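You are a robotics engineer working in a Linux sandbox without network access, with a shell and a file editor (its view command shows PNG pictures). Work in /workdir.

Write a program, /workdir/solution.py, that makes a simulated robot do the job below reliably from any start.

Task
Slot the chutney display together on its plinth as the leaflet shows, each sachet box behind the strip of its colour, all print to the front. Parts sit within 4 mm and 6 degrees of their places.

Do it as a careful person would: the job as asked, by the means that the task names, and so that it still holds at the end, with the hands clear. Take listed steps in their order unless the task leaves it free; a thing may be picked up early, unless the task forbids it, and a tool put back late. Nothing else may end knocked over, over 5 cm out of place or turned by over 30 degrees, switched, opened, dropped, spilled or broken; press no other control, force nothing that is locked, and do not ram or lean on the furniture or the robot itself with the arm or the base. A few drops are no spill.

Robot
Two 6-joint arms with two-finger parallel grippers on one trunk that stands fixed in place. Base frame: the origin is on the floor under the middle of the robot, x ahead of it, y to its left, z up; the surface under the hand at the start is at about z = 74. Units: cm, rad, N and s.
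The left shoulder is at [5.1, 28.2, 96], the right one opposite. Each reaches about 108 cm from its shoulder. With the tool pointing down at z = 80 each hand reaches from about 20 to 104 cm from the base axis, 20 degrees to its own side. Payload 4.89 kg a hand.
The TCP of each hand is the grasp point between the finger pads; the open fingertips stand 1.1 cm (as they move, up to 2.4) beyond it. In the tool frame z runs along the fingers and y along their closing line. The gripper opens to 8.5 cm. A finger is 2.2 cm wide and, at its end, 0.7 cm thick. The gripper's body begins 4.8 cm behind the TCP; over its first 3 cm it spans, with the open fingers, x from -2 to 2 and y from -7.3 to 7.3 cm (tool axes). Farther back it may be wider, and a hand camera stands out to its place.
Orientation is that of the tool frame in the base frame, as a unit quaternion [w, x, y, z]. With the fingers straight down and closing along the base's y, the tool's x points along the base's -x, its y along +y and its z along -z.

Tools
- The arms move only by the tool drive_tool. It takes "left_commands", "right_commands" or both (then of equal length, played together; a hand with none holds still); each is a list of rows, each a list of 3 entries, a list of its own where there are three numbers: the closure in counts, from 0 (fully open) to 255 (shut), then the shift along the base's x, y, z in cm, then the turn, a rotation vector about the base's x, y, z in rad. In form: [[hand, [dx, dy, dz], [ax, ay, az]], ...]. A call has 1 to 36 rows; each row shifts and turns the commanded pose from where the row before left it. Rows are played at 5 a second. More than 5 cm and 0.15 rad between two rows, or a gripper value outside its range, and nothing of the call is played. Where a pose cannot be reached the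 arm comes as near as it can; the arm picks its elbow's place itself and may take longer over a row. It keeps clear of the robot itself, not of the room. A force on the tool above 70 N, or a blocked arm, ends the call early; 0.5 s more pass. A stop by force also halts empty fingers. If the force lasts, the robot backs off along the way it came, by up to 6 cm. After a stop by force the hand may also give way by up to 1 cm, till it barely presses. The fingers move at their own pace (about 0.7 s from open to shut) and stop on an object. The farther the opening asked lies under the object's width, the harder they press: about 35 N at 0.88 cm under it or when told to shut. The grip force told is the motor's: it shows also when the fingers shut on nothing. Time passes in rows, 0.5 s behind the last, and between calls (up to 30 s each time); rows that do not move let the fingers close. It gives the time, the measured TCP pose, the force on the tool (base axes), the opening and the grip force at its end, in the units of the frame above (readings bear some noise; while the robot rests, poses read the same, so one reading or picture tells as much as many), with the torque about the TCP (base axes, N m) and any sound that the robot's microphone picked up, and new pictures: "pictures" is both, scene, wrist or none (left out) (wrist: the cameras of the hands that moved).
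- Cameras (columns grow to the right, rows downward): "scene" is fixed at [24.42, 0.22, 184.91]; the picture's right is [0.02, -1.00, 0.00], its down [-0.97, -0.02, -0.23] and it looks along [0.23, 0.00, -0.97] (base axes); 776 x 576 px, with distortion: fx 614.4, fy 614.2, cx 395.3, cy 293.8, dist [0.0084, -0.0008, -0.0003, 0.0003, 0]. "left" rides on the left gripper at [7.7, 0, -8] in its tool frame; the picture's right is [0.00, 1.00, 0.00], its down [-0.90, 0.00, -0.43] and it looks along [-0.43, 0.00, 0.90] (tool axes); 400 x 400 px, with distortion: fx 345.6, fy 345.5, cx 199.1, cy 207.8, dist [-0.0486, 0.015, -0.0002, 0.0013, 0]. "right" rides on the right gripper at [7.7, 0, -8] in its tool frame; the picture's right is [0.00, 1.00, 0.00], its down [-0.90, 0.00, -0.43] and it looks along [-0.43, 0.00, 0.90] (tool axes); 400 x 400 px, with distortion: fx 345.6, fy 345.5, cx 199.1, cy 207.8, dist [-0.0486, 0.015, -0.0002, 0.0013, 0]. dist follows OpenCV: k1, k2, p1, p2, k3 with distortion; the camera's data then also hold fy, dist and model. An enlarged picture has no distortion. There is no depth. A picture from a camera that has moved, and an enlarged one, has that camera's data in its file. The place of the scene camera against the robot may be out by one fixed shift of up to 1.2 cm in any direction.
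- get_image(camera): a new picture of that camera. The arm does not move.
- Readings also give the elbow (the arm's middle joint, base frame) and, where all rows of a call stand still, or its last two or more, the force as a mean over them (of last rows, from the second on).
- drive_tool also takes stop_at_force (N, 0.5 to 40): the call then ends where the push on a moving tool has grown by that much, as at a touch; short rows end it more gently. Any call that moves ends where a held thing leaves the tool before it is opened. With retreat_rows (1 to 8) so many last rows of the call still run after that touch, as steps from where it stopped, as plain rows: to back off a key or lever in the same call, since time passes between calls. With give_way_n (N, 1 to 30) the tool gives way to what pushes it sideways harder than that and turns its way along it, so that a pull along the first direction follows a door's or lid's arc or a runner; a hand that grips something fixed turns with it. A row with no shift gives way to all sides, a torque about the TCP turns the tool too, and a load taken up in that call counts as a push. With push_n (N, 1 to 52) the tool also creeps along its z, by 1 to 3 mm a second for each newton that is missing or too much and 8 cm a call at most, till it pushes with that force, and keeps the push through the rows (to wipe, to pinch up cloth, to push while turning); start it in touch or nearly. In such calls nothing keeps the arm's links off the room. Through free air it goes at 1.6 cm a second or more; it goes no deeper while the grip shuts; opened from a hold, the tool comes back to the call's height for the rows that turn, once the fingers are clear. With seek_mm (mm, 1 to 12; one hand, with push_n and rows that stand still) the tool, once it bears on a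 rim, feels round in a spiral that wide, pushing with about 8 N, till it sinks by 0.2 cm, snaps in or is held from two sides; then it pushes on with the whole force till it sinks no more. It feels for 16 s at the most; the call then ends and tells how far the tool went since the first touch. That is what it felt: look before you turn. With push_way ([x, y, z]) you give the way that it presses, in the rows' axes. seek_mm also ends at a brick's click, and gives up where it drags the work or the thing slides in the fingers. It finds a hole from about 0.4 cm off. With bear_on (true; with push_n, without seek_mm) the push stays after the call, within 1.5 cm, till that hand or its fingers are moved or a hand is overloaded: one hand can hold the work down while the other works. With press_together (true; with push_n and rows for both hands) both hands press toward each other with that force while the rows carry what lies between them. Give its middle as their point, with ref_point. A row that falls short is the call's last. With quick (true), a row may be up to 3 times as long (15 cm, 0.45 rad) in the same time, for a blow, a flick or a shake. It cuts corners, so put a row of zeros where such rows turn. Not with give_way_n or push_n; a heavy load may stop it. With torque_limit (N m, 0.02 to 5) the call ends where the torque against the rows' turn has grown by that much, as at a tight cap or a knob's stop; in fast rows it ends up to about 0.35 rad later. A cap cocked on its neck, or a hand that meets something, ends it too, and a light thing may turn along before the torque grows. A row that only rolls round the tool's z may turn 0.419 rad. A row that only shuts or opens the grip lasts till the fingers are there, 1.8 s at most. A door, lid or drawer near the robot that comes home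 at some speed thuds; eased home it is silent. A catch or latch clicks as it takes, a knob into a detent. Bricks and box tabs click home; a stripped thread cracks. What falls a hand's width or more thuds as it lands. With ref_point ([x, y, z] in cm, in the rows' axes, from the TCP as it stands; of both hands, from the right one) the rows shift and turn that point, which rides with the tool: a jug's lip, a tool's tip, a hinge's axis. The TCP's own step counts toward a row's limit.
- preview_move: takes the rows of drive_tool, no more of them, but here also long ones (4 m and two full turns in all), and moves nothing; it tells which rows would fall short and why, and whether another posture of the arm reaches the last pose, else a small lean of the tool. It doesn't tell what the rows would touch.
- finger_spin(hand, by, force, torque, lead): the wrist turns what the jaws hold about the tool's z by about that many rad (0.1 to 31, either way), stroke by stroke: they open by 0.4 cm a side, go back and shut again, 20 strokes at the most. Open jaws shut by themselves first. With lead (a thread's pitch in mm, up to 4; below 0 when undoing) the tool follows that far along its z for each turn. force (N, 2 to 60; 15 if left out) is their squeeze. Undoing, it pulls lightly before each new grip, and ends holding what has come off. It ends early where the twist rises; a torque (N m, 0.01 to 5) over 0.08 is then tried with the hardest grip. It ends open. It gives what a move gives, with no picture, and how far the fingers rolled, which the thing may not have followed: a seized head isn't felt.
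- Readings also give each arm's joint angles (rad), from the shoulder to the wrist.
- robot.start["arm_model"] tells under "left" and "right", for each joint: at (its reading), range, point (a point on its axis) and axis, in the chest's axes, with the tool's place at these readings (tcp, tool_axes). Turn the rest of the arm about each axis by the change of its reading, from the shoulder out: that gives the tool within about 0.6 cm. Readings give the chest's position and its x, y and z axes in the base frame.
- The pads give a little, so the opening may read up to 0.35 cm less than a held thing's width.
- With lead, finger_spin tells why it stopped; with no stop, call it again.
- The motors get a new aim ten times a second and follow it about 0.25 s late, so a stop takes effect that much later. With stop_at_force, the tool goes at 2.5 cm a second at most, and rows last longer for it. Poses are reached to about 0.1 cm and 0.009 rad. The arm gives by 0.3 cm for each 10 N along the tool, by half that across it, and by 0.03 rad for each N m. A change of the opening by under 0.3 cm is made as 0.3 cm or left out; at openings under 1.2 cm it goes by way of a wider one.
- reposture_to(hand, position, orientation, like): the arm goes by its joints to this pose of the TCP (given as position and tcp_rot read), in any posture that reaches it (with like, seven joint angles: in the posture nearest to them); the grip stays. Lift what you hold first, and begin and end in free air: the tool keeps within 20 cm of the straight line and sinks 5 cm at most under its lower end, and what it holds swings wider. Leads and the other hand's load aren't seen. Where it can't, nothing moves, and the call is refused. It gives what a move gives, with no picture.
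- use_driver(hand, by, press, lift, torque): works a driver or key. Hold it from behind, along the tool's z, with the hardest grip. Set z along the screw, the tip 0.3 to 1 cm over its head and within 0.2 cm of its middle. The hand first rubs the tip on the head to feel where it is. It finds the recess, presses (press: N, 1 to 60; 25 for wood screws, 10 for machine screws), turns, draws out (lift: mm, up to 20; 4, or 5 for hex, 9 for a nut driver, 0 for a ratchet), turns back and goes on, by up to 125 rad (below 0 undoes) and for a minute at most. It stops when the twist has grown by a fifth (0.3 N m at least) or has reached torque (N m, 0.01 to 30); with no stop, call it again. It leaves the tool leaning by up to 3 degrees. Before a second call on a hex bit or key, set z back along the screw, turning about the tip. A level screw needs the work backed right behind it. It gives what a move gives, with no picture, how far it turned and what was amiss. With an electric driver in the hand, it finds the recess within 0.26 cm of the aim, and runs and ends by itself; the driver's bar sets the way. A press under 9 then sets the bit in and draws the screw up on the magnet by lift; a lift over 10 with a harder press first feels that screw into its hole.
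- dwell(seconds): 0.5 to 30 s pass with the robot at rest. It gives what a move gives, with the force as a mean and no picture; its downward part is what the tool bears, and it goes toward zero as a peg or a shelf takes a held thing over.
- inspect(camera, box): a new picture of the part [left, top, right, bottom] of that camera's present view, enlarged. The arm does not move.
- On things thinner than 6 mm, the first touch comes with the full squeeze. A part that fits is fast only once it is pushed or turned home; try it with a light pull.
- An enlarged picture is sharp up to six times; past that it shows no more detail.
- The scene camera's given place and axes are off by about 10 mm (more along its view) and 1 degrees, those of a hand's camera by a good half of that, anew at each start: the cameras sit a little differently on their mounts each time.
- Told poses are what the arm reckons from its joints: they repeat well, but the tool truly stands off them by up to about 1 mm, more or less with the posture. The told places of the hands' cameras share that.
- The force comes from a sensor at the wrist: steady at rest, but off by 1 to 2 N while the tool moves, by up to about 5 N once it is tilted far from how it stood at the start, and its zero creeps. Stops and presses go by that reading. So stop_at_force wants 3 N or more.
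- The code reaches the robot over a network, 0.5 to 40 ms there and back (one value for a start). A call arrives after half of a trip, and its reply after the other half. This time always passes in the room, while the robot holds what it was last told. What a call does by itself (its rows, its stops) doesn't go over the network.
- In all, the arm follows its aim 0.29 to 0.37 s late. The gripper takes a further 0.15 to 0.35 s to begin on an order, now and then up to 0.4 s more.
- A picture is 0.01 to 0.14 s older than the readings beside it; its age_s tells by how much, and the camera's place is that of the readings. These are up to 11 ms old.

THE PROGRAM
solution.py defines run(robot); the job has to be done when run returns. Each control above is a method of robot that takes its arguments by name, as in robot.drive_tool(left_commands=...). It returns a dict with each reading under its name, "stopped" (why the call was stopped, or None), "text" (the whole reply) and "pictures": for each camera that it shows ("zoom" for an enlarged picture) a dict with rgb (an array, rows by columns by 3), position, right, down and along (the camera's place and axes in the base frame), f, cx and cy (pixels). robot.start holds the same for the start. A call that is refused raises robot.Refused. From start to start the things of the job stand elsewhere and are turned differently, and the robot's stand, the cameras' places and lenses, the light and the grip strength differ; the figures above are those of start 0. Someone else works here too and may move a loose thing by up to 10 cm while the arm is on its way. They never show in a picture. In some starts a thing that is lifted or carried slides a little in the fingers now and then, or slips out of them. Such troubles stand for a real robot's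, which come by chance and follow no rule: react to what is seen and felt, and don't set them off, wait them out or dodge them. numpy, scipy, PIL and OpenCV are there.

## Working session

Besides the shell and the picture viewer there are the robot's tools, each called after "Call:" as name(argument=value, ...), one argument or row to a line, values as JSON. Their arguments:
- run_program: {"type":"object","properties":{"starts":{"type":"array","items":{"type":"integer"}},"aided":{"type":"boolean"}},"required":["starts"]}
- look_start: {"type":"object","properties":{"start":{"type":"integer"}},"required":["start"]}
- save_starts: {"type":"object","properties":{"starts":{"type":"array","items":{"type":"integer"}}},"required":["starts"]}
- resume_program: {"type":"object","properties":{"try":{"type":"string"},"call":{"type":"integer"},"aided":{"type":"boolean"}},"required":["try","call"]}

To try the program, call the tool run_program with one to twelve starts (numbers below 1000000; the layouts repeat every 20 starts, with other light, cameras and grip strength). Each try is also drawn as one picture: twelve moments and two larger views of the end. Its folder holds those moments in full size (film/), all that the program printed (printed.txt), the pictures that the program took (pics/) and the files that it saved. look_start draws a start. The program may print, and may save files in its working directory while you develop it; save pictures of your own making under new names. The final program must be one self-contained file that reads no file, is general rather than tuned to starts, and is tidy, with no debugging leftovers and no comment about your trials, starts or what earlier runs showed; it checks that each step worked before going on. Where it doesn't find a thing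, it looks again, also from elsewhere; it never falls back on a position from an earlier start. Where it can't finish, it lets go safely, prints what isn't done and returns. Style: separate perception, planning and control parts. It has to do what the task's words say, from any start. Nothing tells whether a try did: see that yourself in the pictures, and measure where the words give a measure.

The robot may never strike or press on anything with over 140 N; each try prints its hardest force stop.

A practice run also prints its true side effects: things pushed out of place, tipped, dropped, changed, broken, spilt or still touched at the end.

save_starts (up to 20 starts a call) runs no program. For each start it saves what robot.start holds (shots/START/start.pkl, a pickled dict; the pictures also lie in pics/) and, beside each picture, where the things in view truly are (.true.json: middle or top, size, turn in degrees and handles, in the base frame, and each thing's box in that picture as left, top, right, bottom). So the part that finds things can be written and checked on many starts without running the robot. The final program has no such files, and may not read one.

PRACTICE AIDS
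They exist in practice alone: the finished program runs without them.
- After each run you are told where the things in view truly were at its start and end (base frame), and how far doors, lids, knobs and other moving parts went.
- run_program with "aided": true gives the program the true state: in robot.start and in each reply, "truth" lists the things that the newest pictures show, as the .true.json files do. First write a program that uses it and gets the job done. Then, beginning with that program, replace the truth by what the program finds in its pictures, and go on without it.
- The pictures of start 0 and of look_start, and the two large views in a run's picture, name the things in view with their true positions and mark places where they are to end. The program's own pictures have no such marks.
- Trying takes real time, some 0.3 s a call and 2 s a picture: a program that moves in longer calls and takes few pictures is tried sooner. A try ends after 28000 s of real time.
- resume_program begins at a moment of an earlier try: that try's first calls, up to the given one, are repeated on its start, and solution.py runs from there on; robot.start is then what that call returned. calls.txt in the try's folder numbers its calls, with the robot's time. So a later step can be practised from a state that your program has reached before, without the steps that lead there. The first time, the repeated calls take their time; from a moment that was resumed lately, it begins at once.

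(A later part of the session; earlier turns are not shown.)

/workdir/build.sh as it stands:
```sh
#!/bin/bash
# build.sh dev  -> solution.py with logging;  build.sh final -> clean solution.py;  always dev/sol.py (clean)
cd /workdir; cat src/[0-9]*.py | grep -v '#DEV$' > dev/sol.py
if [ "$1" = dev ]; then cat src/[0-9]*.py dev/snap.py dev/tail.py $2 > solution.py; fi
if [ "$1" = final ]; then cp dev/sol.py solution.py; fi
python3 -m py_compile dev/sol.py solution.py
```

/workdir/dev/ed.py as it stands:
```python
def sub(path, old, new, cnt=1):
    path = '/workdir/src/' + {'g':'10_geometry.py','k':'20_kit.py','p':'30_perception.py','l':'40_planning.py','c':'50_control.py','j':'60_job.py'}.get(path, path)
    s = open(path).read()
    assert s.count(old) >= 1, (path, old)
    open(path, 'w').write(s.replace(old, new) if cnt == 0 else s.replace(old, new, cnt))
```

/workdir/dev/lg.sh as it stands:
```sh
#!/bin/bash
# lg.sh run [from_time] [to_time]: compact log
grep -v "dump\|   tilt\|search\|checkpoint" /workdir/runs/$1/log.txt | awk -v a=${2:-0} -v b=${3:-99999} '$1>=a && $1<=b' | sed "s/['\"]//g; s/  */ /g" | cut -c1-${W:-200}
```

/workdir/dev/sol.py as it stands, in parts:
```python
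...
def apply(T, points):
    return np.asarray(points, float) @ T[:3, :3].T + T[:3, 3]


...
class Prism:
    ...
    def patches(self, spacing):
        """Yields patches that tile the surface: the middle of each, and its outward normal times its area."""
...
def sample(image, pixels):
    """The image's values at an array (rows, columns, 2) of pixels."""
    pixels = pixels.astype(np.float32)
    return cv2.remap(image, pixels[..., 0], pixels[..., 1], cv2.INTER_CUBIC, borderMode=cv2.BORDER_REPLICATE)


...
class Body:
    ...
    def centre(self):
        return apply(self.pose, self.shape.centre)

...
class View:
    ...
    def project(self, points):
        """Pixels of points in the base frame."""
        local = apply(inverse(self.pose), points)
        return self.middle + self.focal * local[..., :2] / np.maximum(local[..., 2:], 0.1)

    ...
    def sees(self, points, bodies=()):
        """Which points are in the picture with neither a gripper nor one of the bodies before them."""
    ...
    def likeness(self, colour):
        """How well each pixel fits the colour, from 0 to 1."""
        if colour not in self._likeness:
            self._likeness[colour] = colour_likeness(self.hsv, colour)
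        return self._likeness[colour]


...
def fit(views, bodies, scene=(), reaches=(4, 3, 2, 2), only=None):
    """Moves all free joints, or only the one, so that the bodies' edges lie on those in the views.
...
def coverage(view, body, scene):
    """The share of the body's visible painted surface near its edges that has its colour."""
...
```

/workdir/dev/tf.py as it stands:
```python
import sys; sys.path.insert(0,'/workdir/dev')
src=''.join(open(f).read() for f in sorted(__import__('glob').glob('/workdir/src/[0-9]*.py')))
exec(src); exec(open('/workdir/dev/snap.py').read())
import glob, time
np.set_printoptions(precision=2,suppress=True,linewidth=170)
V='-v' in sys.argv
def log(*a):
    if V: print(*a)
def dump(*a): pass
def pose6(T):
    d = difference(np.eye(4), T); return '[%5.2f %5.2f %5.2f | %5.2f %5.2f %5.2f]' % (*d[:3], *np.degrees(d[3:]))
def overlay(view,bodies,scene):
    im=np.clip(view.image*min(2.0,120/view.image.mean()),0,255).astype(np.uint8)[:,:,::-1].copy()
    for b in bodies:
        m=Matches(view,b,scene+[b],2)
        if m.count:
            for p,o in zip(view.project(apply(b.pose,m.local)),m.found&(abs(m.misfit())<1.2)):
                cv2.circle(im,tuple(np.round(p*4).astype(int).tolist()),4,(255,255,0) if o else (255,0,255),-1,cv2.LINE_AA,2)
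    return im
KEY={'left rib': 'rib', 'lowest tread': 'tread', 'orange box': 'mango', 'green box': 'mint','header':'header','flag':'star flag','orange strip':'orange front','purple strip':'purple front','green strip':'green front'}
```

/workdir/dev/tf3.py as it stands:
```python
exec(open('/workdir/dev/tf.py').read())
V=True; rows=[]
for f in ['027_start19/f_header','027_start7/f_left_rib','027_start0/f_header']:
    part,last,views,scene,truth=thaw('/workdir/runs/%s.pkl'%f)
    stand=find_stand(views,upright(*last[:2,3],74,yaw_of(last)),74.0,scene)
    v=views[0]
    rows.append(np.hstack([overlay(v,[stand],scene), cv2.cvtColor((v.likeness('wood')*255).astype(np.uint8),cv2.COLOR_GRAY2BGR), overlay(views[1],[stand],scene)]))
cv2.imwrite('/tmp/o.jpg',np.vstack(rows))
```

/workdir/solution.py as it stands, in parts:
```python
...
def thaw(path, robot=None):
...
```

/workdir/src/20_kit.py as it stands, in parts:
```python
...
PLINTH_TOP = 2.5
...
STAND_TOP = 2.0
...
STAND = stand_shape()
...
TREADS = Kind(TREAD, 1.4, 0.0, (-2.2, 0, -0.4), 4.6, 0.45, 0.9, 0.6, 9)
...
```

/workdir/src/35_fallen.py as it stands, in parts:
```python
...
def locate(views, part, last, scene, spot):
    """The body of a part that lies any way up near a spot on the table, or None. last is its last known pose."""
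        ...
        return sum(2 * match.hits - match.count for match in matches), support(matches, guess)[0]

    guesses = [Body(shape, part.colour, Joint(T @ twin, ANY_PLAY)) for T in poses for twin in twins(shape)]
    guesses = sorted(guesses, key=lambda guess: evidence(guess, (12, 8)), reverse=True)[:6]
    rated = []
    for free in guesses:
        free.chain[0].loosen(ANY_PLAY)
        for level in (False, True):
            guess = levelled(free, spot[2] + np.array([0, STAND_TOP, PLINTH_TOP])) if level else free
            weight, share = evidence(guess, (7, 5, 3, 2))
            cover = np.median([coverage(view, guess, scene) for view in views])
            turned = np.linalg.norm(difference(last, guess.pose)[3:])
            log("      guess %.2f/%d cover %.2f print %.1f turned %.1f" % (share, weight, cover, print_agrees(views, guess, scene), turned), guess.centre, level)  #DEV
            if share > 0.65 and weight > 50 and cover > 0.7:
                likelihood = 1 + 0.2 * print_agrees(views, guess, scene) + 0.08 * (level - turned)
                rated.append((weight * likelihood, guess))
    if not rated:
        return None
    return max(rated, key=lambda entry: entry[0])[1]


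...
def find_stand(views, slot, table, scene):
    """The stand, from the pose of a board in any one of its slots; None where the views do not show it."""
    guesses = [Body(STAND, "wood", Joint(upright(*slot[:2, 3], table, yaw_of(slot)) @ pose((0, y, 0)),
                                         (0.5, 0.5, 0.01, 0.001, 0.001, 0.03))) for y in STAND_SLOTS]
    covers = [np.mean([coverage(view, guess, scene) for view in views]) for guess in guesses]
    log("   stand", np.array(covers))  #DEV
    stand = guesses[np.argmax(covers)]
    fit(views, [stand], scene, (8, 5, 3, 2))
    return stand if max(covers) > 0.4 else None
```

View /tmp/o.jpg

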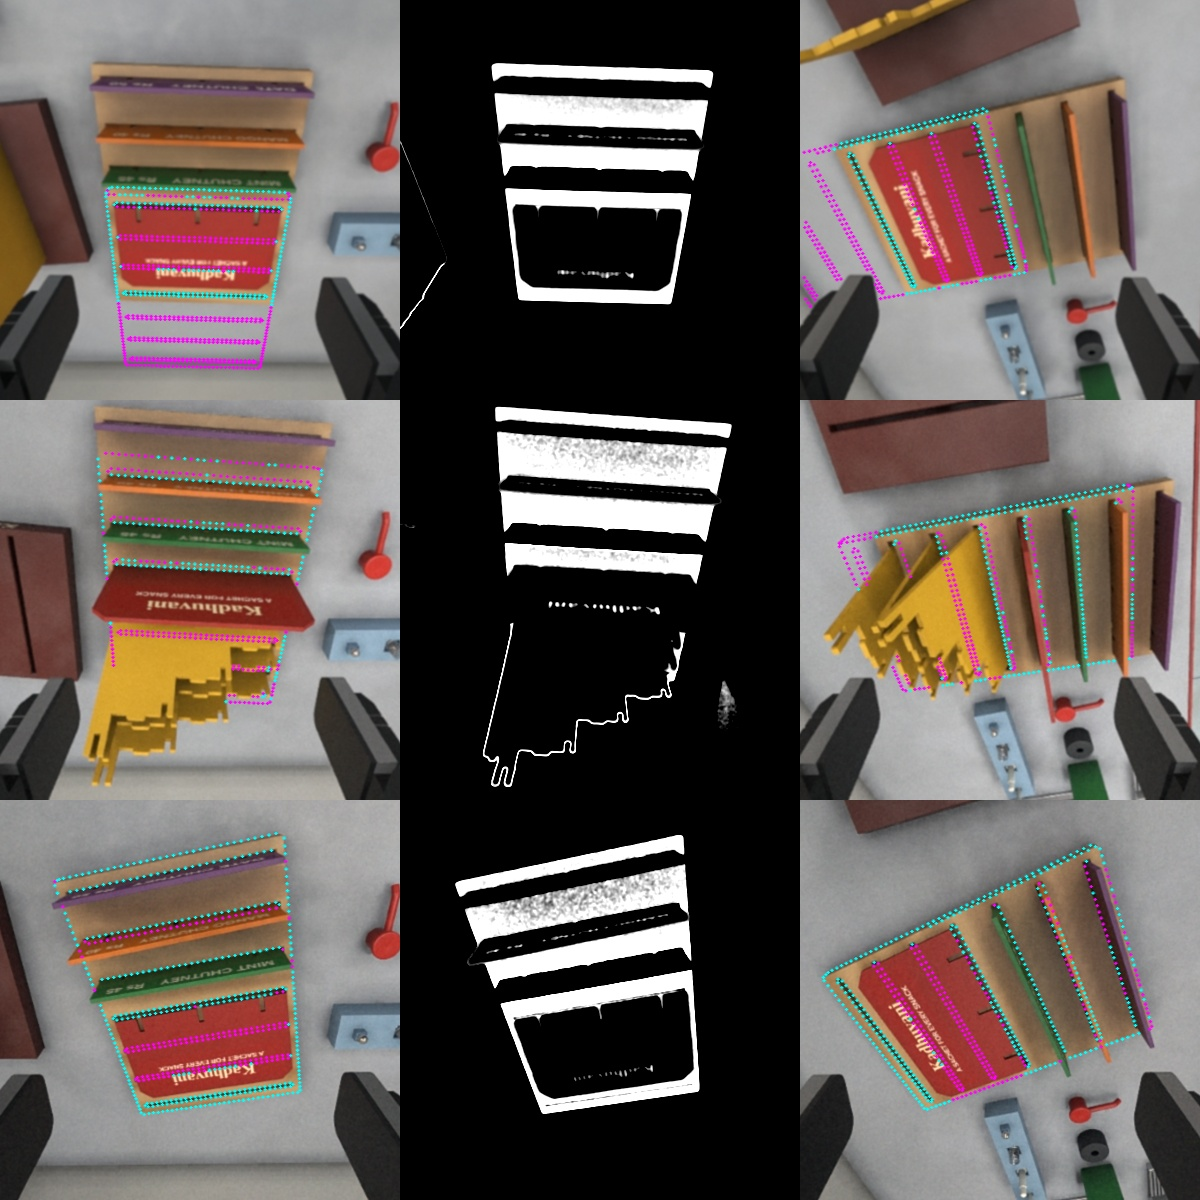

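```bash
cd /workdir && python3 - <<'EOF'
import sys; sys.path.insert(0,'/workdir/dev')
from ed import sub
sub('35_fallen.py','''    covers = [np.mean([coverage(view, guess, scene) for view in views]) for guess in guesses]
    log("   stand", np.array(covers))  #DEV
    stand = guesses[np.argmax(covers)]
    fit(views, [stand], scene, (8, 5, 3, 2))
    return stand if max(covers) > 0.4 else None
''','''    top = np.array([point for point, area in STAND.prisms[0].patches(1.0) if area[2] > 0])
    shares = np.zeros(len(guesses))
    for (k, guess), view in itertools.product(enumerate(guesses), views):
        points = apply(guess.pose, top)
        wood = sample(view.likeness("wood"), view.project(points)[None])[0]
        shares[k] += np.mean(view.sees(points, scene) * (wood - 0.2)) / len(views)
    log("   stand", shares)  #DEV
    stand = guesses[shares.argmax()]
    fit(views, [stand], scene, (8, 5, 3, 2))
    return stand if shares.max() > 0.05 else None
''')
EOF
python3 dev/tf3.py; cat > dev/tf4.py <<'EOF'
exec(open('/workdir/dev/tf.py').read())
V=True; rows=[]
for f in ['027_start19/f_lowest_tread']:
    part,last,views,scene,truth=thaw('/workdir/runs/%s.pkl'%f)
    spot=np.r_[apply(last,part.kind.shape.centre)[:2],74.0]
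    b=locate(views,part,last,scene,spot)
    print([ (t['centre'],t['tilt']) for t in truth if 'tread' in t['name']][:4])
    for v in views:
        im=overlay(v,[b],scene); c=v.project(b.centre[None])[0].astype(int)
        rows.append(cv2.resize(cv2.getRectSubPix(im,(200,200),tuple(map(float,c))),None,fx=3,fy=3,interpolation=cv2.INTER_CUBIC))
cv2.imwrite('/tmp/o.jpg',np.vstack([np.hstack(rows[:2]),np.hstack((rows[2:]*2)[:2])]))
EOF
python3 dev/tf4.py
```

```text
   stand [0.21 0.19 0.19 0.29 0.19 0.1  0.01]
   stand [0.27 0.27 0.31 0.25 0.15 0.07 0.01]
   stand [0.18 0.17 0.17 0.25 0.17 0.09 0.01]
   silhouettes [176.54 176.52 176.39 176.27 176.18 175.74]
      guess 0.98/474 cover 1.00 print 0.0 turned 0.1 [ 37.88 -35.58  75.7 ] False
      guess 0.91/412 cover 1.00 print 0.0 turned 0.0 [ 37.86 -35.58  75.58] True
      guess 0.98/474 cover 1.00 print 0.0 turned 3.1 [ 37.88 -35.58  75.7 ] False
      guess 0.91/412 cover 1.00 print 0.0 turned 3.1 [ 37.86 -35.58  75.58] True
      guess 0.97/376 cover 1.00 print 0.0 turned 3.1 [ 37.88 -35.58  75.75] False
      guess 0.89/312 cover 1.00 print 0.0 turned 3.1 [ 37.86 -35.59  75.6 ] True
      guess 0.97/376 cover 1.00 print 0.0 turned 3.0 [ 37.88 -35.58  75.75] False
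      guess 0.89/312 cover 1.00 print 0.0 turned 3.1 [ 37.86 -35.59  75.6 ] True
[([37.9, -35.6, 75.6], 0), ([46.2, -35.2, 75.6], 0), ([54.5, -34.8, 75.6], 0), ([37.9, -35.6, 75.6], 0)]
```

View /tmp/o.jpg

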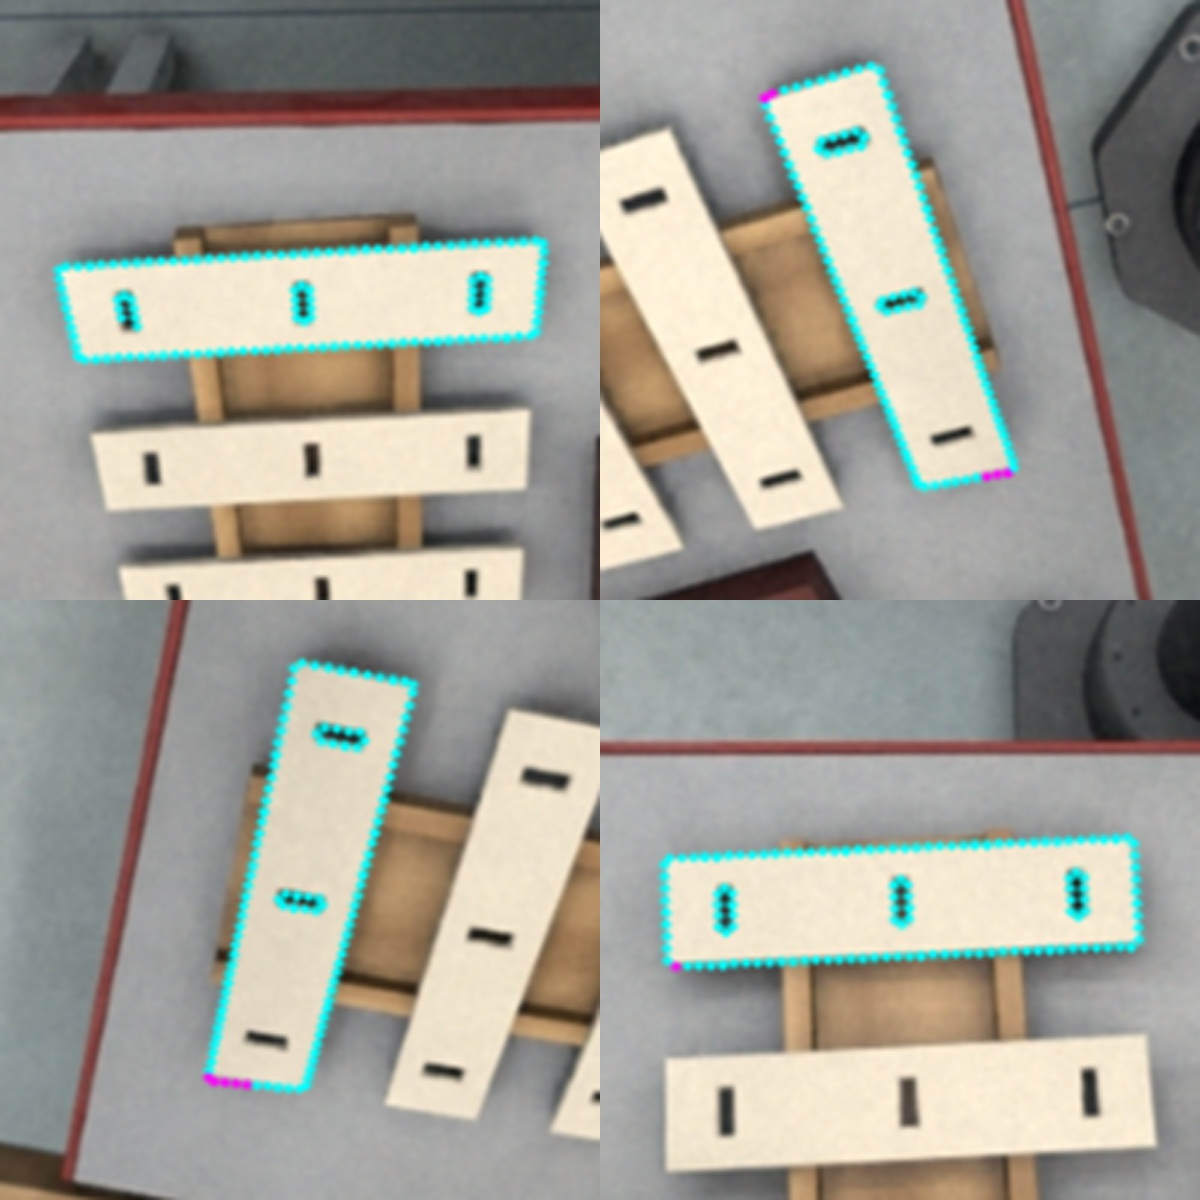

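```bash
cd /workdir && python3 - <<'EOF'
import sys; sys.path.insert(0,'/workdir/dev')
from ed import sub
sub('35_fallen.py',"+ 0.08 * (level - turned)","+ 0.25 * level - 0.08 * turned")
sub('35_fallen.py',"np.array([0, STAND_TOP, PLINTH_TOP])","np.array([0, TREADS.rest, STAND_TOP, PLINTH_TOP])")
EOF
timeout 500 python3 dev/tf2.py '' | cut -c1-60 | awk '{printf "%s | ", $0; if (NR%2==0) print ""}' | sed 's/  */ /g'; ./build.sh dev
```

```text
534 0.1s; 408 0.0s; 1030 0.2s; 392 0.0s; 958 0.2s; 38 0.0s; | 0/f_flag lean 90 0.1s tips [ 0. -0.2 11. ] | 
0/f_green_box lean 0 0.1s tips [0. 0. 3.9] w 2. | 0/f_header [-0.03 -0.08] lean 90 0.8s push [ 0.8 | 
0/f_lowest_tread lean 0 0.1s tips [-2.2 0. 0. ] w | 0/f_orange_strip [-0.04 -0.07] lean 4 0.1s tips [0. | 
16/f_left_rib [-0.12 -0.08] lean 16 1.5s tips [8.9 | 17/f_flag lean 3 0.0s tips [ 0. -0.2 15.8] w | 
17/f_header [0.1 0.01] lean 58 0.2s tips [-0. | 17/f_lowest_tread lean 0 0.1s tips [-2.2 0. 0. ] w | 
17/f_orange_box lean 0 0.1s tips [2.2 0. 3.9] w 2. | 17/f_purple_strip [0.08 0.02] lean 58 1.7s push [ 0.03 | 
18/f_flag lean 2 0.0s tips [ 0. -0.2 15.8] w | 18/f_green_box lean 0 0.1s tips [0. 0. 3.9] w 2. | 
18/f_header [0.08 0.01] lean 5 0.1s tips [0. 0. | 18/f_lowest_tread lean 0 0.1s tips [-2.2 0. 0. ] w | 
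18/f_purple_strip [0.04 0.01] lean 0 0.1s tips [0. 0. | 19/f_green_box lean 0 0.1s tips [0. 0. 3.9] w 2. | 
19/f_header [0.08 0.02] lean 91 2.2s None | 19/f_lowest_tread lean 0 0.1s tips [-2.2 0. 0. ] w | 
19/f_purple_strip [0.07 0.01] lean 0 0.1s tips [0. 0. | 3/f_left_rib [-0.08 -0.07] lean 0 0.1s tips [ 3.3 | 
7/f_left_rib [-0.57 0.03] lean 18 0.9s tips [8.9 | 9/f_left_rib [-0.04 0.01] lean 0 0.1s tips [ 3.3 | 
```

Call:
run_program(
  starts=[16,17,18,19],
  aided=true,
)

```text
start 16: the program ran to its end; ended at 1085 s after 753 calls; force stops 0; side effects: none; picture: runs/029_start16/film.png
truly, at the start (base frame, cm): display plinth middle [60.3, -5.8, 75.2], turned -93.0 degrees; stepped rib middle [60.9, 24.1, 84.0], turned -84.0 degrees; stepped rib middle [65.9, 24.7, 84.0], turned -84.0 degrees; stepped rib middle [70.9, 25.2, 84.0], turned -84.0 degrees; display tread middle [40.0, -33.1, 75.6], turned -88.0 degrees; orange front strip middle [46.0, 22.5, 77.6], turned -84.0 degrees; mango sachet box middle [65.6, -30.3, 76.8], turned -94.0 degrees; display tread middle [48.3, -32.8, 75.6], turned -88.0 degrees; green front strip middle [51.0, 23.0, 77.6], turned -84.0 degrees; mint sachet box middle [42.2, -7.9, 76.8], turned -61.0 degrees; display tread middle [56.6, -32.4, 75.6], turned -88.0 degrees; purple front strip middle [41.0, 21.9, 77.6], turned -84.0 degrees; date sachet box middle [72.5, -32.0, 76.8], turned -90.0 degrees; red header board middle [56.0, 23.6, 81.1], turned -84.0 degrees; star flag middle [64.5, -46.4, 85.2], turned -104.0 degrees; flag foot middle [65.1, -46.6, 75.5], turned -104.0 degrees
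truly, at the end (base frame, cm): display plinth middle [60.3, -5.8, 75.2], turned -93.0 degrees; stepped rib middle [60.6, 1.6, 83.9], turned -3.0 degrees; stepped rib middle [60.3, -5.9, 83.9], turned -3.0 degrees; stepped rib middle [59.9, -13.3, 83.9], turned -3.0 degrees; display tread middle [54.0, -5.5, 80.6], turned -93.0 degrees; orange front strip middle [51.3, -5.4, 79.8], turned -93.0 degrees; mango sachet box middle [53.9, -5.6, 83.7], turned -93.0 degrees; display tread middle [60.0, -5.8, 85.1], turned -93.0 degrees; green front strip middle [57.3, -5.7, 84.3], turned -93.0 degrees; mint sachet box middle [59.9, -5.8, 88.2], turned -93.0 degrees; display tread middle [65.9, -6.1, 89.6], turned 87.0 degrees; purple front strip middle [63.2, -6.0, 88.8], turned -93.0 degrees; date sachet box middle [65.9, -6.0, 92.7], turned -93.0 degrees; red header board middle [69.3, -6.3, 95.9], turned -93.0 degrees; star flag middle [53.3, -17.5, 85.2], turned -93.0 degrees; coriander sauce bottle middle [51.2, -59.2, 84.2], turned -55.0 degrees
681 SETBACK header it was no longer where it had been seen
696 SETBACK header it was no longer where it had been seen
712 SETBACK header it was no longer where it had been seen
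728 SETBACK header it was no longer where it had been seen
746 SETBACK header it was no longer where it had been seen
919 SETBACK orange box it lies where it cannot be gripped
952 SETBACK orange box it lies where it cannot be gripped
984 SETBACK orange box it lies where it cannot be gripped
1017 SETBACK orange box it lies where it cannot be gripped
1050 SETBACK orange box it lies where it cannot be gripped
1082 SETBACK orange box it lies where it cannot be gripped
Stopped: the orange box failed, as it lies where it cannot be gripped.
Not in place: orange box

start 17: the program ran to its end; ended at 800 s after 514 calls; force stops 0; side effects: none; picture: runs/029_start17/film.png
truly, at the start (base frame, cm): display plinth middle [57.5, 0.0, 75.2], turned -90.0 degrees; stepped rib middle [63.6, 27.7, 84.0], turned -90.0 degrees; stepped rib middle [68.6, 27.7, 84.0], turned -90.0 degrees; stepped rib middle [73.6, 27.7, 84.0], turned -90.0 degrees; display tread middle [40.3, -28.2, 75.6], turned -91.0 degrees; orange front strip middle [48.6, 27.7, 77.6], turned -90.0 degrees; mango sachet box middle [67.3, -24.3, 76.8], turned -93.0 degrees; display tread middle [48.5, -28.4, 75.6], turned -91.0 degrees; green front strip middle [53.6, 27.7, 77.6], turned -90.0 degrees; mint sachet box middle [42.3, -0.1, 76.8], turned -90.0 degrees; display tread middle [56.8, -28.6, 75.6], turned -91.0 degrees; purple front strip middle [43.6, 27.7, 77.6], turned -90.0 degrees; date sachet box middle [72.2, -26.8, 76.8], turned -89.0 degrees; red header board middle [58.6, 27.7, 81.1], turned -90.0 degrees; star flag middle [63.7, -39.8, 85.2], turned -88.0 degrees; flag foot middle [64.3, -39.8, 75.5], turned -88.0 degrees
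truly, at the end (base frame, cm): display plinth middle [57.5, 0.0, 75.2], turned -90.0 degrees; stepped rib middle [57.5, 7.5, 83.9], turned 0.0 degrees; stepped rib middle [57.5, 0.0, 83.9], turned 0.0 degrees; stepped rib middle [57.5, -7.5, 83.9], turned 0.0 degrees; display tread middle [51.2, 0.0, 80.6], turned -90.0 degrees; orange front strip middle [48.6, 0.0, 79.8], turned -90.0 degrees; mango sachet box middle [51.1, 0.0, 83.7], turned -90.0 degrees; display tread middle [57.2, -0.1, 85.1], turned 90.0 degrees; green front strip middle [54.6, 0.0, 84.3], turned -90.0 degrees; mint sachet box middle [57.1, -0.1, 88.2], turned -90.0 degrees; display tread middle [63.3, -0.1, 89.6], turned 90.0 degrees; purple front strip middle [60.5, 0.0, 88.8], turned -90.0 degrees; date sachet box middle [63.3, -0.1, 92.7], turned -90.0 degrees; red header board middle [63.7, 28.0, 81.8], turned -90.0 degrees; star flag middle [63.7, -39.8, 85.2], turned -88.0 degrees; coriander sauce bottle middle [51.2, -54.2, 84.2], turned -55.0 degrees
707 SETBACK header it was no longer where it had been seen
723 SETBACK header it was no longer where it had been seen
738 SETBACK header it was no longer where it had been seen
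754 SETBACK header it was no longer where it had been seen
772 SETBACK header it was no longer where it had been seen
790 SETBACK header it was no longer where it had been seen
Stopped: the header failed, as it was no longer where it had been seen.
Not in place: header, flag

start 18: the program ran to its end; ended at 797 s after 507 calls; force stops 0; side effects: none; picture: runs/029_start18/film.png
truly, at the start (base frame, cm): display plinth middle [64.8, 4.9, 75.2], turned -92.0 degrees; stepped rib middle [68.1, 33.1, 84.0], turned -97.0 degrees; stepped rib middle [73.1, 32.5, 84.0], turned -97.0 degrees; stepped rib middle [78.0, 31.9, 84.0], turned -97.0 degrees; display tread middle [47.8, -27.1, 75.6], turned -91.0 degrees; orange front strip middle [53.2, 34.9, 77.6], turned -97.0 degrees; mango sachet box middle [72.6, -19.6, 76.8], turned -91.0 degrees; display tread middle [56.1, -27.3, 75.6], turned -91.0 degrees; green front strip middle [58.2, 34.3, 77.6], turned -97.0 degrees; mint sachet box middle [44.9, 10.0, 76.8], turned -80.0 degrees; display tread middle [64.4, -27.5, 75.6], turned -91.0 degrees; purple front strip middle [48.2, 35.5, 77.6], turned -97.0 degrees; date sachet box middle [77.5, -22.0, 76.8], turned -90.0 degrees; red header board middle [63.1, 33.7, 81.1], turned -97.0 degrees; star flag middle [75.2, -35.8, 85.2], turned -89.0 degrees; board stand middle [63.1, 33.7, 75.0], turned -97.0 degrees
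truly, at the end (base frame, cm): display plinth middle [64.8, 4.9, 75.2], turned -92.0 degrees; stepped rib middle [65.1, 12.4, 83.9], turned -2.0 degrees; stepped rib middle [64.9, 4.9, 83.9], turned -2.0 degrees; stepped rib middle [64.7, -2.6, 83.9], turned -2.0 degrees; display tread middle [58.6, 5.1, 80.6], turned 89.0 degrees; orange front strip middle [55.9, 5.1, 79.8], turned -92.0 degrees; mango sachet box middle [58.6, 5.0, 83.7], turned -92.0 degrees; display tread middle [64.6, 4.9, 85.1], turned 88.0 degrees; green front strip middle [61.9, 4.9, 84.3], turned -92.0 degrees; mint sachet box middle [64.6, 4.9, 88.2], turned -91.0 degrees; display tread middle [70.5, 4.7, 89.6], turned 88.0 degrees; purple front strip middle [67.9, 4.8, 88.8], turned -92.0 degrees; date sachet box middle [70.6, 4.8, 92.7], turned -91.0 degrees; red header board middle [68.1, 33.3, 81.8], turned -97.0 degrees; star flag middle [75.2, -35.8, 85.2], turned -89.0 degrees; coriander sauce bottle middle [56.2, -49.2, 84.2], turned -55.0 degrees
703 SETBACK header it was no longer where it had been seen
718 SETBACK header it was no longer where it had been seen
734 SETBACK header it was no longer where it had been seen
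750 SETBACK header it was no longer where it had been seen
768 SETBACK header it was no longer where it had been seen
786 SETBACK header it was no longer where it had been seen
Stopped: the header failed, as it was no longer where it had been seen.
Not in place: header, flag

start 19: the program ran to its end; ended at 906 s after 583 calls; force stops 0; side effects: none; picture: runs/029_start19/film.png
truly, at the start (base frame, cm): display plinth middle [55.8, -7.0, 75.2], turned -84.0 degrees; stepped rib middle [61.7, 22.3, 84.0], turned -92.0 degrees; stepped rib middle [66.7, 22.2, 84.0], turned -92.0 degrees; stepped rib middle [71.7, 22.0, 84.0], turned -92.0 degrees; display tread middle [37.9, -35.6, 75.6], turned -87.0 degrees; orange front strip middle [46.7, 22.7, 77.6], turned -92.0 degrees; mango sachet box middle [62.3, -32.3, 76.8], turned -92.0 degrees; display tread middle [46.2, -35.2, 75.6], turned -87.0 degrees; green front strip middle [51.7, 22.6, 77.6], turned -92.0 degrees; mint sachet box middle [35.7, -6.1, 76.8], turned -84.0 degrees; display tread middle [54.5, -34.8, 75.6], turned -87.0 degrees; purple front strip middle [41.7, 22.9, 77.6], turned -92.0 degrees; date sachet box middle [67.5, -37.0, 76.8], turned -90.0 degrees; red header board middle [56.7, 22.4, 81.1], turned -92.0 degrees; star flag middle [62.7, -49.1, 85.2], turned -78.0 degrees; tread rest middle [46.2, -35.2, 74.7], turned -87.0 degrees
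truly, at the end (base frame, cm): display plinth middle [55.8, -7.0, 75.2], turned -84.0 degrees; stepped rib middle [55.0, 0.4, 83.9], turned 6.0 degrees; stepped rib middle [55.8, -7.1, 83.9], turned 6.0 degrees; stepped rib middle [56.5, -14.5, 83.9], turned 6.0 degrees; display tread middle [49.5, -7.7, 80.6], turned 96.0 degrees; orange front strip middle [46.8, -7.9, 79.8], turned -85.0 degrees; mango sachet box middle [49.5, -7.6, 83.7], turned -84.0 degrees; display tread middle [55.5, -7.0, 85.1], turned 95.0 degrees; green front strip middle [52.8, -7.3, 84.3], turned -85.0 degrees; mint sachet box middle [55.4, -7.1, 88.2], turned -84.0 degrees; display tread middle [61.4, -6.4, 89.6], turned -85.0 degrees; purple front strip middle [58.7, -6.8, 88.8], turned -85.0 degrees; date sachet box middle [61.4, -6.3, 92.7], turned -84.0 degrees; red header board middle [64.7, -6.2, 95.9], turned -85.0 degrees; star flag middle [50.8, -19.5, 85.2], turned -84.0 degrees; coriander sauce bottle middle [46.2, -64.2, 84.2], turned -55.0 degrees
Stopped: parts kept leaving their places.
Not in place: orange box
```

```bash
cd /workdir && grep -H "put down\|   slide\|inspect red\|free \|PLACED flag" runs/029*/log.txt | sed 's/runs.029_//; s/.log.txt//; s/  */ /g' | cut -c1-130; grep -h "review" runs/029_start16/log.txt runs/029_start19/log.txt | sed 's/  */ /g' | head -48; dev/lg.sh 029_start17 690 712
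```

```text
start16: 414 inspect red [55.88 23.53 81. ] yaw -83.7 tilt 0.1 True 2 2
start16: 432 slide [ 0.04 -0.00 0.53 | -0.35 6.80 -0.65]
start16: 439 put down 0 0.26 [1.5 1.6 8.6]
start16: 675 inspect red [60.82 23.4 81.05] yaw -81.9 tilt 3.7 True 1 1
start16: 691 inspect red [60.78 23.45 81.07] yaw -81.9 tilt 3.9 True 1 1
start16: 706 inspect red [60.77 23.47 81.01] yaw -82.6 tilt 3.2 True 1 1
start16: 722 inspect red [60.85 23.46 80.95] yaw -82.7 tilt 2.8 True 1 1
start16: 739 inspect red [61.25 23.84 81.01] yaw -82.2 tilt 0.8 True 1 1
start16: 756 inspect red [61.21 23.87 81.17] yaw -82.3 tilt 1.5 True 1 1
start16: 852 free True [ 0.67 0.78 -0.48 | 0.58 3.57 -7.92]
start16: 869 free True [-0.07 -0.10 -0.12 | 0.39 1.84 0.84]
start16: 876 PLACED flag True [ 0.06 0.03 0.10 | 1.64 0.14 -0.09]
start17: 434 inspect red [58.79 27.69 80.97] yaw 90.1 tilt 0.4 True 2 2
start17: 454 slide [-0.15 0.02 1.14 | -0.32 -2.47 -0.17]
start17: 460 put down 0 0.04 [0.5 1.3 0.7]
start17: 701 inspect red [63.77 28.24 80.96] yaw -91.9 tilt 3.3 True 1 1
start17: 716 inspect red [63.72 28.2 80.92] yaw -91.9 tilt 3.9 True 1 1
start17: 732 inspect red [63.77 28.16 80.88] yaw -90.9 tilt 2.9 True 1 1
start17: 748 inspect red [63.72 28.18 80.84] yaw -91.2 tilt 3.0 True 1 1
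start17: 764 inspect red [63.72 28.3 81.03] yaw -91.7 tilt 3.4 True 1 1
start17: 782 inspect red [63.68 28.29 81.24] yaw -91.7 tilt 2.8 True 1 1
start18: 431 inspect red [63.22 33.68 80.95] yaw 83.2 tilt 0.1 True 2 2
start18: 450 slide [ 0.01 0.01 1.07 | 0.15 -1.91 -0.25]
start18: 456 put down 0 0.10 [ 0.4 -0.1 1.5]
start18: 696 inspect red [68.18 33.54 80.99] yaw -98.7 tilt 3.7 True 1 1
start18: 712 inspect red [68.15 33.5 80.95] yaw -98.6 tilt 3.8 True 1 1
start18: 728 inspect red [68.17 33.47 80.93] yaw -97.8 tilt 3.3 True 1 1
start18: 744 inspect red [68.18 33.46 80.9 ] yaw -97.7 tilt 3.2 True 1 1
start18: 761 inspect red [68.12 33.58 81.19] yaw -98.4 tilt 3.1 True 1 1
start18: 779 inspect red [68.08 33.57 81.37] yaw -98.4 tilt 2.7 True 1 1
start19: 428 inspect red [56.93 22.44 80.88] yaw -91.5 tilt 0.2 True 2 2
start19: 448 slide [ 0.11 0.07 0.11 | 0.57 1.99 0.38]
start19: 455 put down 0 0.11 [-0.1 -0.8 3.3]
start19: 699 inspect red [61.97 22.31 80.84] yaw -91.5 tilt 0.2 True 1 1
start19: 811 free True [ 1.47 0.89 -0.58 | 2.62 0.17 0.21]
start19: 830 free True [ 0.12 0.08 0.13 | 2.54 -0.56 0.11]
start19: 851 free False [ 0.00 0.00 0.00 | 0.00 0.00 0.00]
start19: 858 PLACED flag True [ 0.20 0.01 0.04 | 0.41 -0.88 0.06]
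 882 dump 90 review
 882 review left rib 0.81/86 [ 0.01 -0.01 0.09 | -0.33 -0.20 -0.05] True
 882 review middle rib 0.81/44 [ 0.17 0.00 0.08 | -0.17 -0.81 0.15] True
 882 review right rib 0.80/78 [ 0.03 0.03 0.07 | 0.17 -0.11 -0.08] True
 882 review lowest tread 0.89/39 [-0.02 -0.03 0.02 | 0.77 -0.03 -0.19] True
 882 review middle tread 0.82/41 [-0.02 -0.06 0.11 | 0.81 -0.23 -0.19] True
 882 review top tread 0.63/32 [ 0.07 0.11 0.09 | 0.48 0.01 1.48] True
 882 review orange strip 0.98/197 [ 0.02 -0.04 -0.03 | 0.12 -0.12 0.00] True
 882 review green strip 0.68/138 [-0.02 0.04 -0.05 | 0.49 -0.06 -0.07] True
 882 review purple strip 0.90/132 [ 0.03 -0.00 0.00 | 0.10 -0.04 -0.10] True
 882 review orange box 0.91/211 [ 0.04 0.39 0.03 | 5.21 0.01 -0.02] False
 882 review green box 0.88/247 [-0.01 0.01 -0.04 | 0.38 0.01 -0.01] True
 882 review purple box 0.95/205 [-0.09 -0.03 -0.05 | -0.38 -0.02 -0.05] True
 882 review header 0.97/194 [ 0.05 0.07 0.02 | 0.14 -0.01 -0.02] True
 882 review flag 0.85/152 [-0.19 0.16 -0.05 | 1.93 0.87 0.31] True
 865 dump 85 review
 865 review left rib 0.75/82 [ 0.02 -0.05 0.10 | -0.51 -0.27 -0.09] True
 865 review middle rib 0.64/35 [ 0.01 0.20 0.04 | 1.07 0.04 -0.08] True
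 865 review right rib 0.82/80 [-0.00 -0.00 0.08 | 0.31 -0.19 -0.02] True
 865 review lowest tread 0.84/42 [ 0.02 -0.05 0.02 | 0.12 -0.14 -0.32] True
 865 review middle tread 0.92/47 [-0.06 -0.05 0.04 | 1.12 0.19 -0.24] True
 865 review top tread 0.71/35 [-0.06 -0.13 0.06 | 0.99 0.25 -0.00] True
 865 review orange strip 0.98/211 [-0.01 -0.01 -0.03 | 0.07 0.09 -0.27] True
 865 review green strip 0.66/133 [-0.03 0.04 -0.06 | 0.53 0.12 -0.14] True
 865 review purple strip 0.95/141 [ 0.01 0.01 0.02 | 0.20 -0.02 -0.13] True
 865 review orange box 0.93/214 [-0.07 0.47 0.01 | 5.39 0.07 0.31] False
 865 review green box 0.92/259 [-0.01 0.04 -0.04 | 0.36 0.08 0.15] True
 865 review purple box 0.95/208 [-0.20 0.01 -0.06 | -0.63 0.02 0.20] True
 865 review header 0.97/193 [ 0.01 0.07 0.02 | 0.06 0.07 -0.03] True
 865 review flag 0.81/147 [-0.19 0.15 -0.01 | 0.64 0.44 0.02] True
 899 dump 88 review
 899 review left rib 0.72/80 [ 0.11 -0.11 0.17 | -0.93 -0.86 -0.21] False
 899 review middle rib 0.73/40 [ 0.12 0.06 0.14 | 0.15 -0.96 0.14] False
 899 review right rib 0.83/82 [-0.01 0.01 0.08 | 0.39 -0.30 -0.05] True
 899 review lowest tread 0.84/43 [ 0.00 -0.04 -0.02 | -0.03 0.22 -0.20] True
 899 review middle tread 0.86/44 [-0.06 -0.06 0.03 | 1.15 0.14 -0.27] True
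 899 review top tread 0.79/37 [-0.06 -0.18 0.09 | 1.85 0.11 -0.14] True
 899 review orange strip 0.97/206 [-0.01 -0.03 -0.03 | 0.04 0.17 -0.24] True
 899 review green strip 0.76/134 [-0.04 0.03 -0.07 | 0.44 0.10 -0.13] True
 899 review purple strip 0.95/140 [ 0.01 0.01 0.01 | 0.13 -0.06 -0.12] True
 899 review green box 0.95/267 [-0.01 0.04 -0.03 | 0.40 0.08 0.18] True
 899 review purple box 0.96/212 [-0.21 0.01 -0.05 | -0.69 -0.03 0.19] True
 899 review header 0.97/193 [-0.00 0.08 0.02 | 0.04 0.09 -0.02] True
 899 review flag 0.81/145 [-0.13 0.07 0.03 | 0.51 0.32 0.14] True
 899 review orange box 0.92/208 [-0.10 0.47 0.00 | 5.29 0.18 0.37] False
 692 support [0.94/95, 0.97/70, 0.92/110, 0.65/15] slip [-0.03 -0.11 -0.01 | -1.61 0.21 -0.24] plinth [ 0.00 -0.00 -0.03 | -0.00 0.00 -0.01] view [-0.06 -0.14 -0.08 | -
 692 display 0.83 cover 1.00 ERR rel [-0.1 -0.11 -0.06] yaw -0.2 tilt 0 plinth [ 0.01 -0.02 -0.15] print (0.1380952380952381, np.True_)
 692 PLACED purple box True [-0.01 -0.13 -0.01 | -1.61 0.21 -0.24]
 701 support [0.78/100/0.91]
 701 inspect red [63.77 28.24 80.96] yaw -91.9 tilt 3.3 True 1 1
 701 print (0.25476190476190474, np.True_)
 707 support [0.80/102/0.88, 0.32/20/0.90]
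 707 SETBACK header it was no longer where it had been seen
 707 at [(left, array([64.4 , 28.22, 92.38]), 2.72), (right, array([ 49.88, -18.41, 114.7 ]), 8.47)]
```

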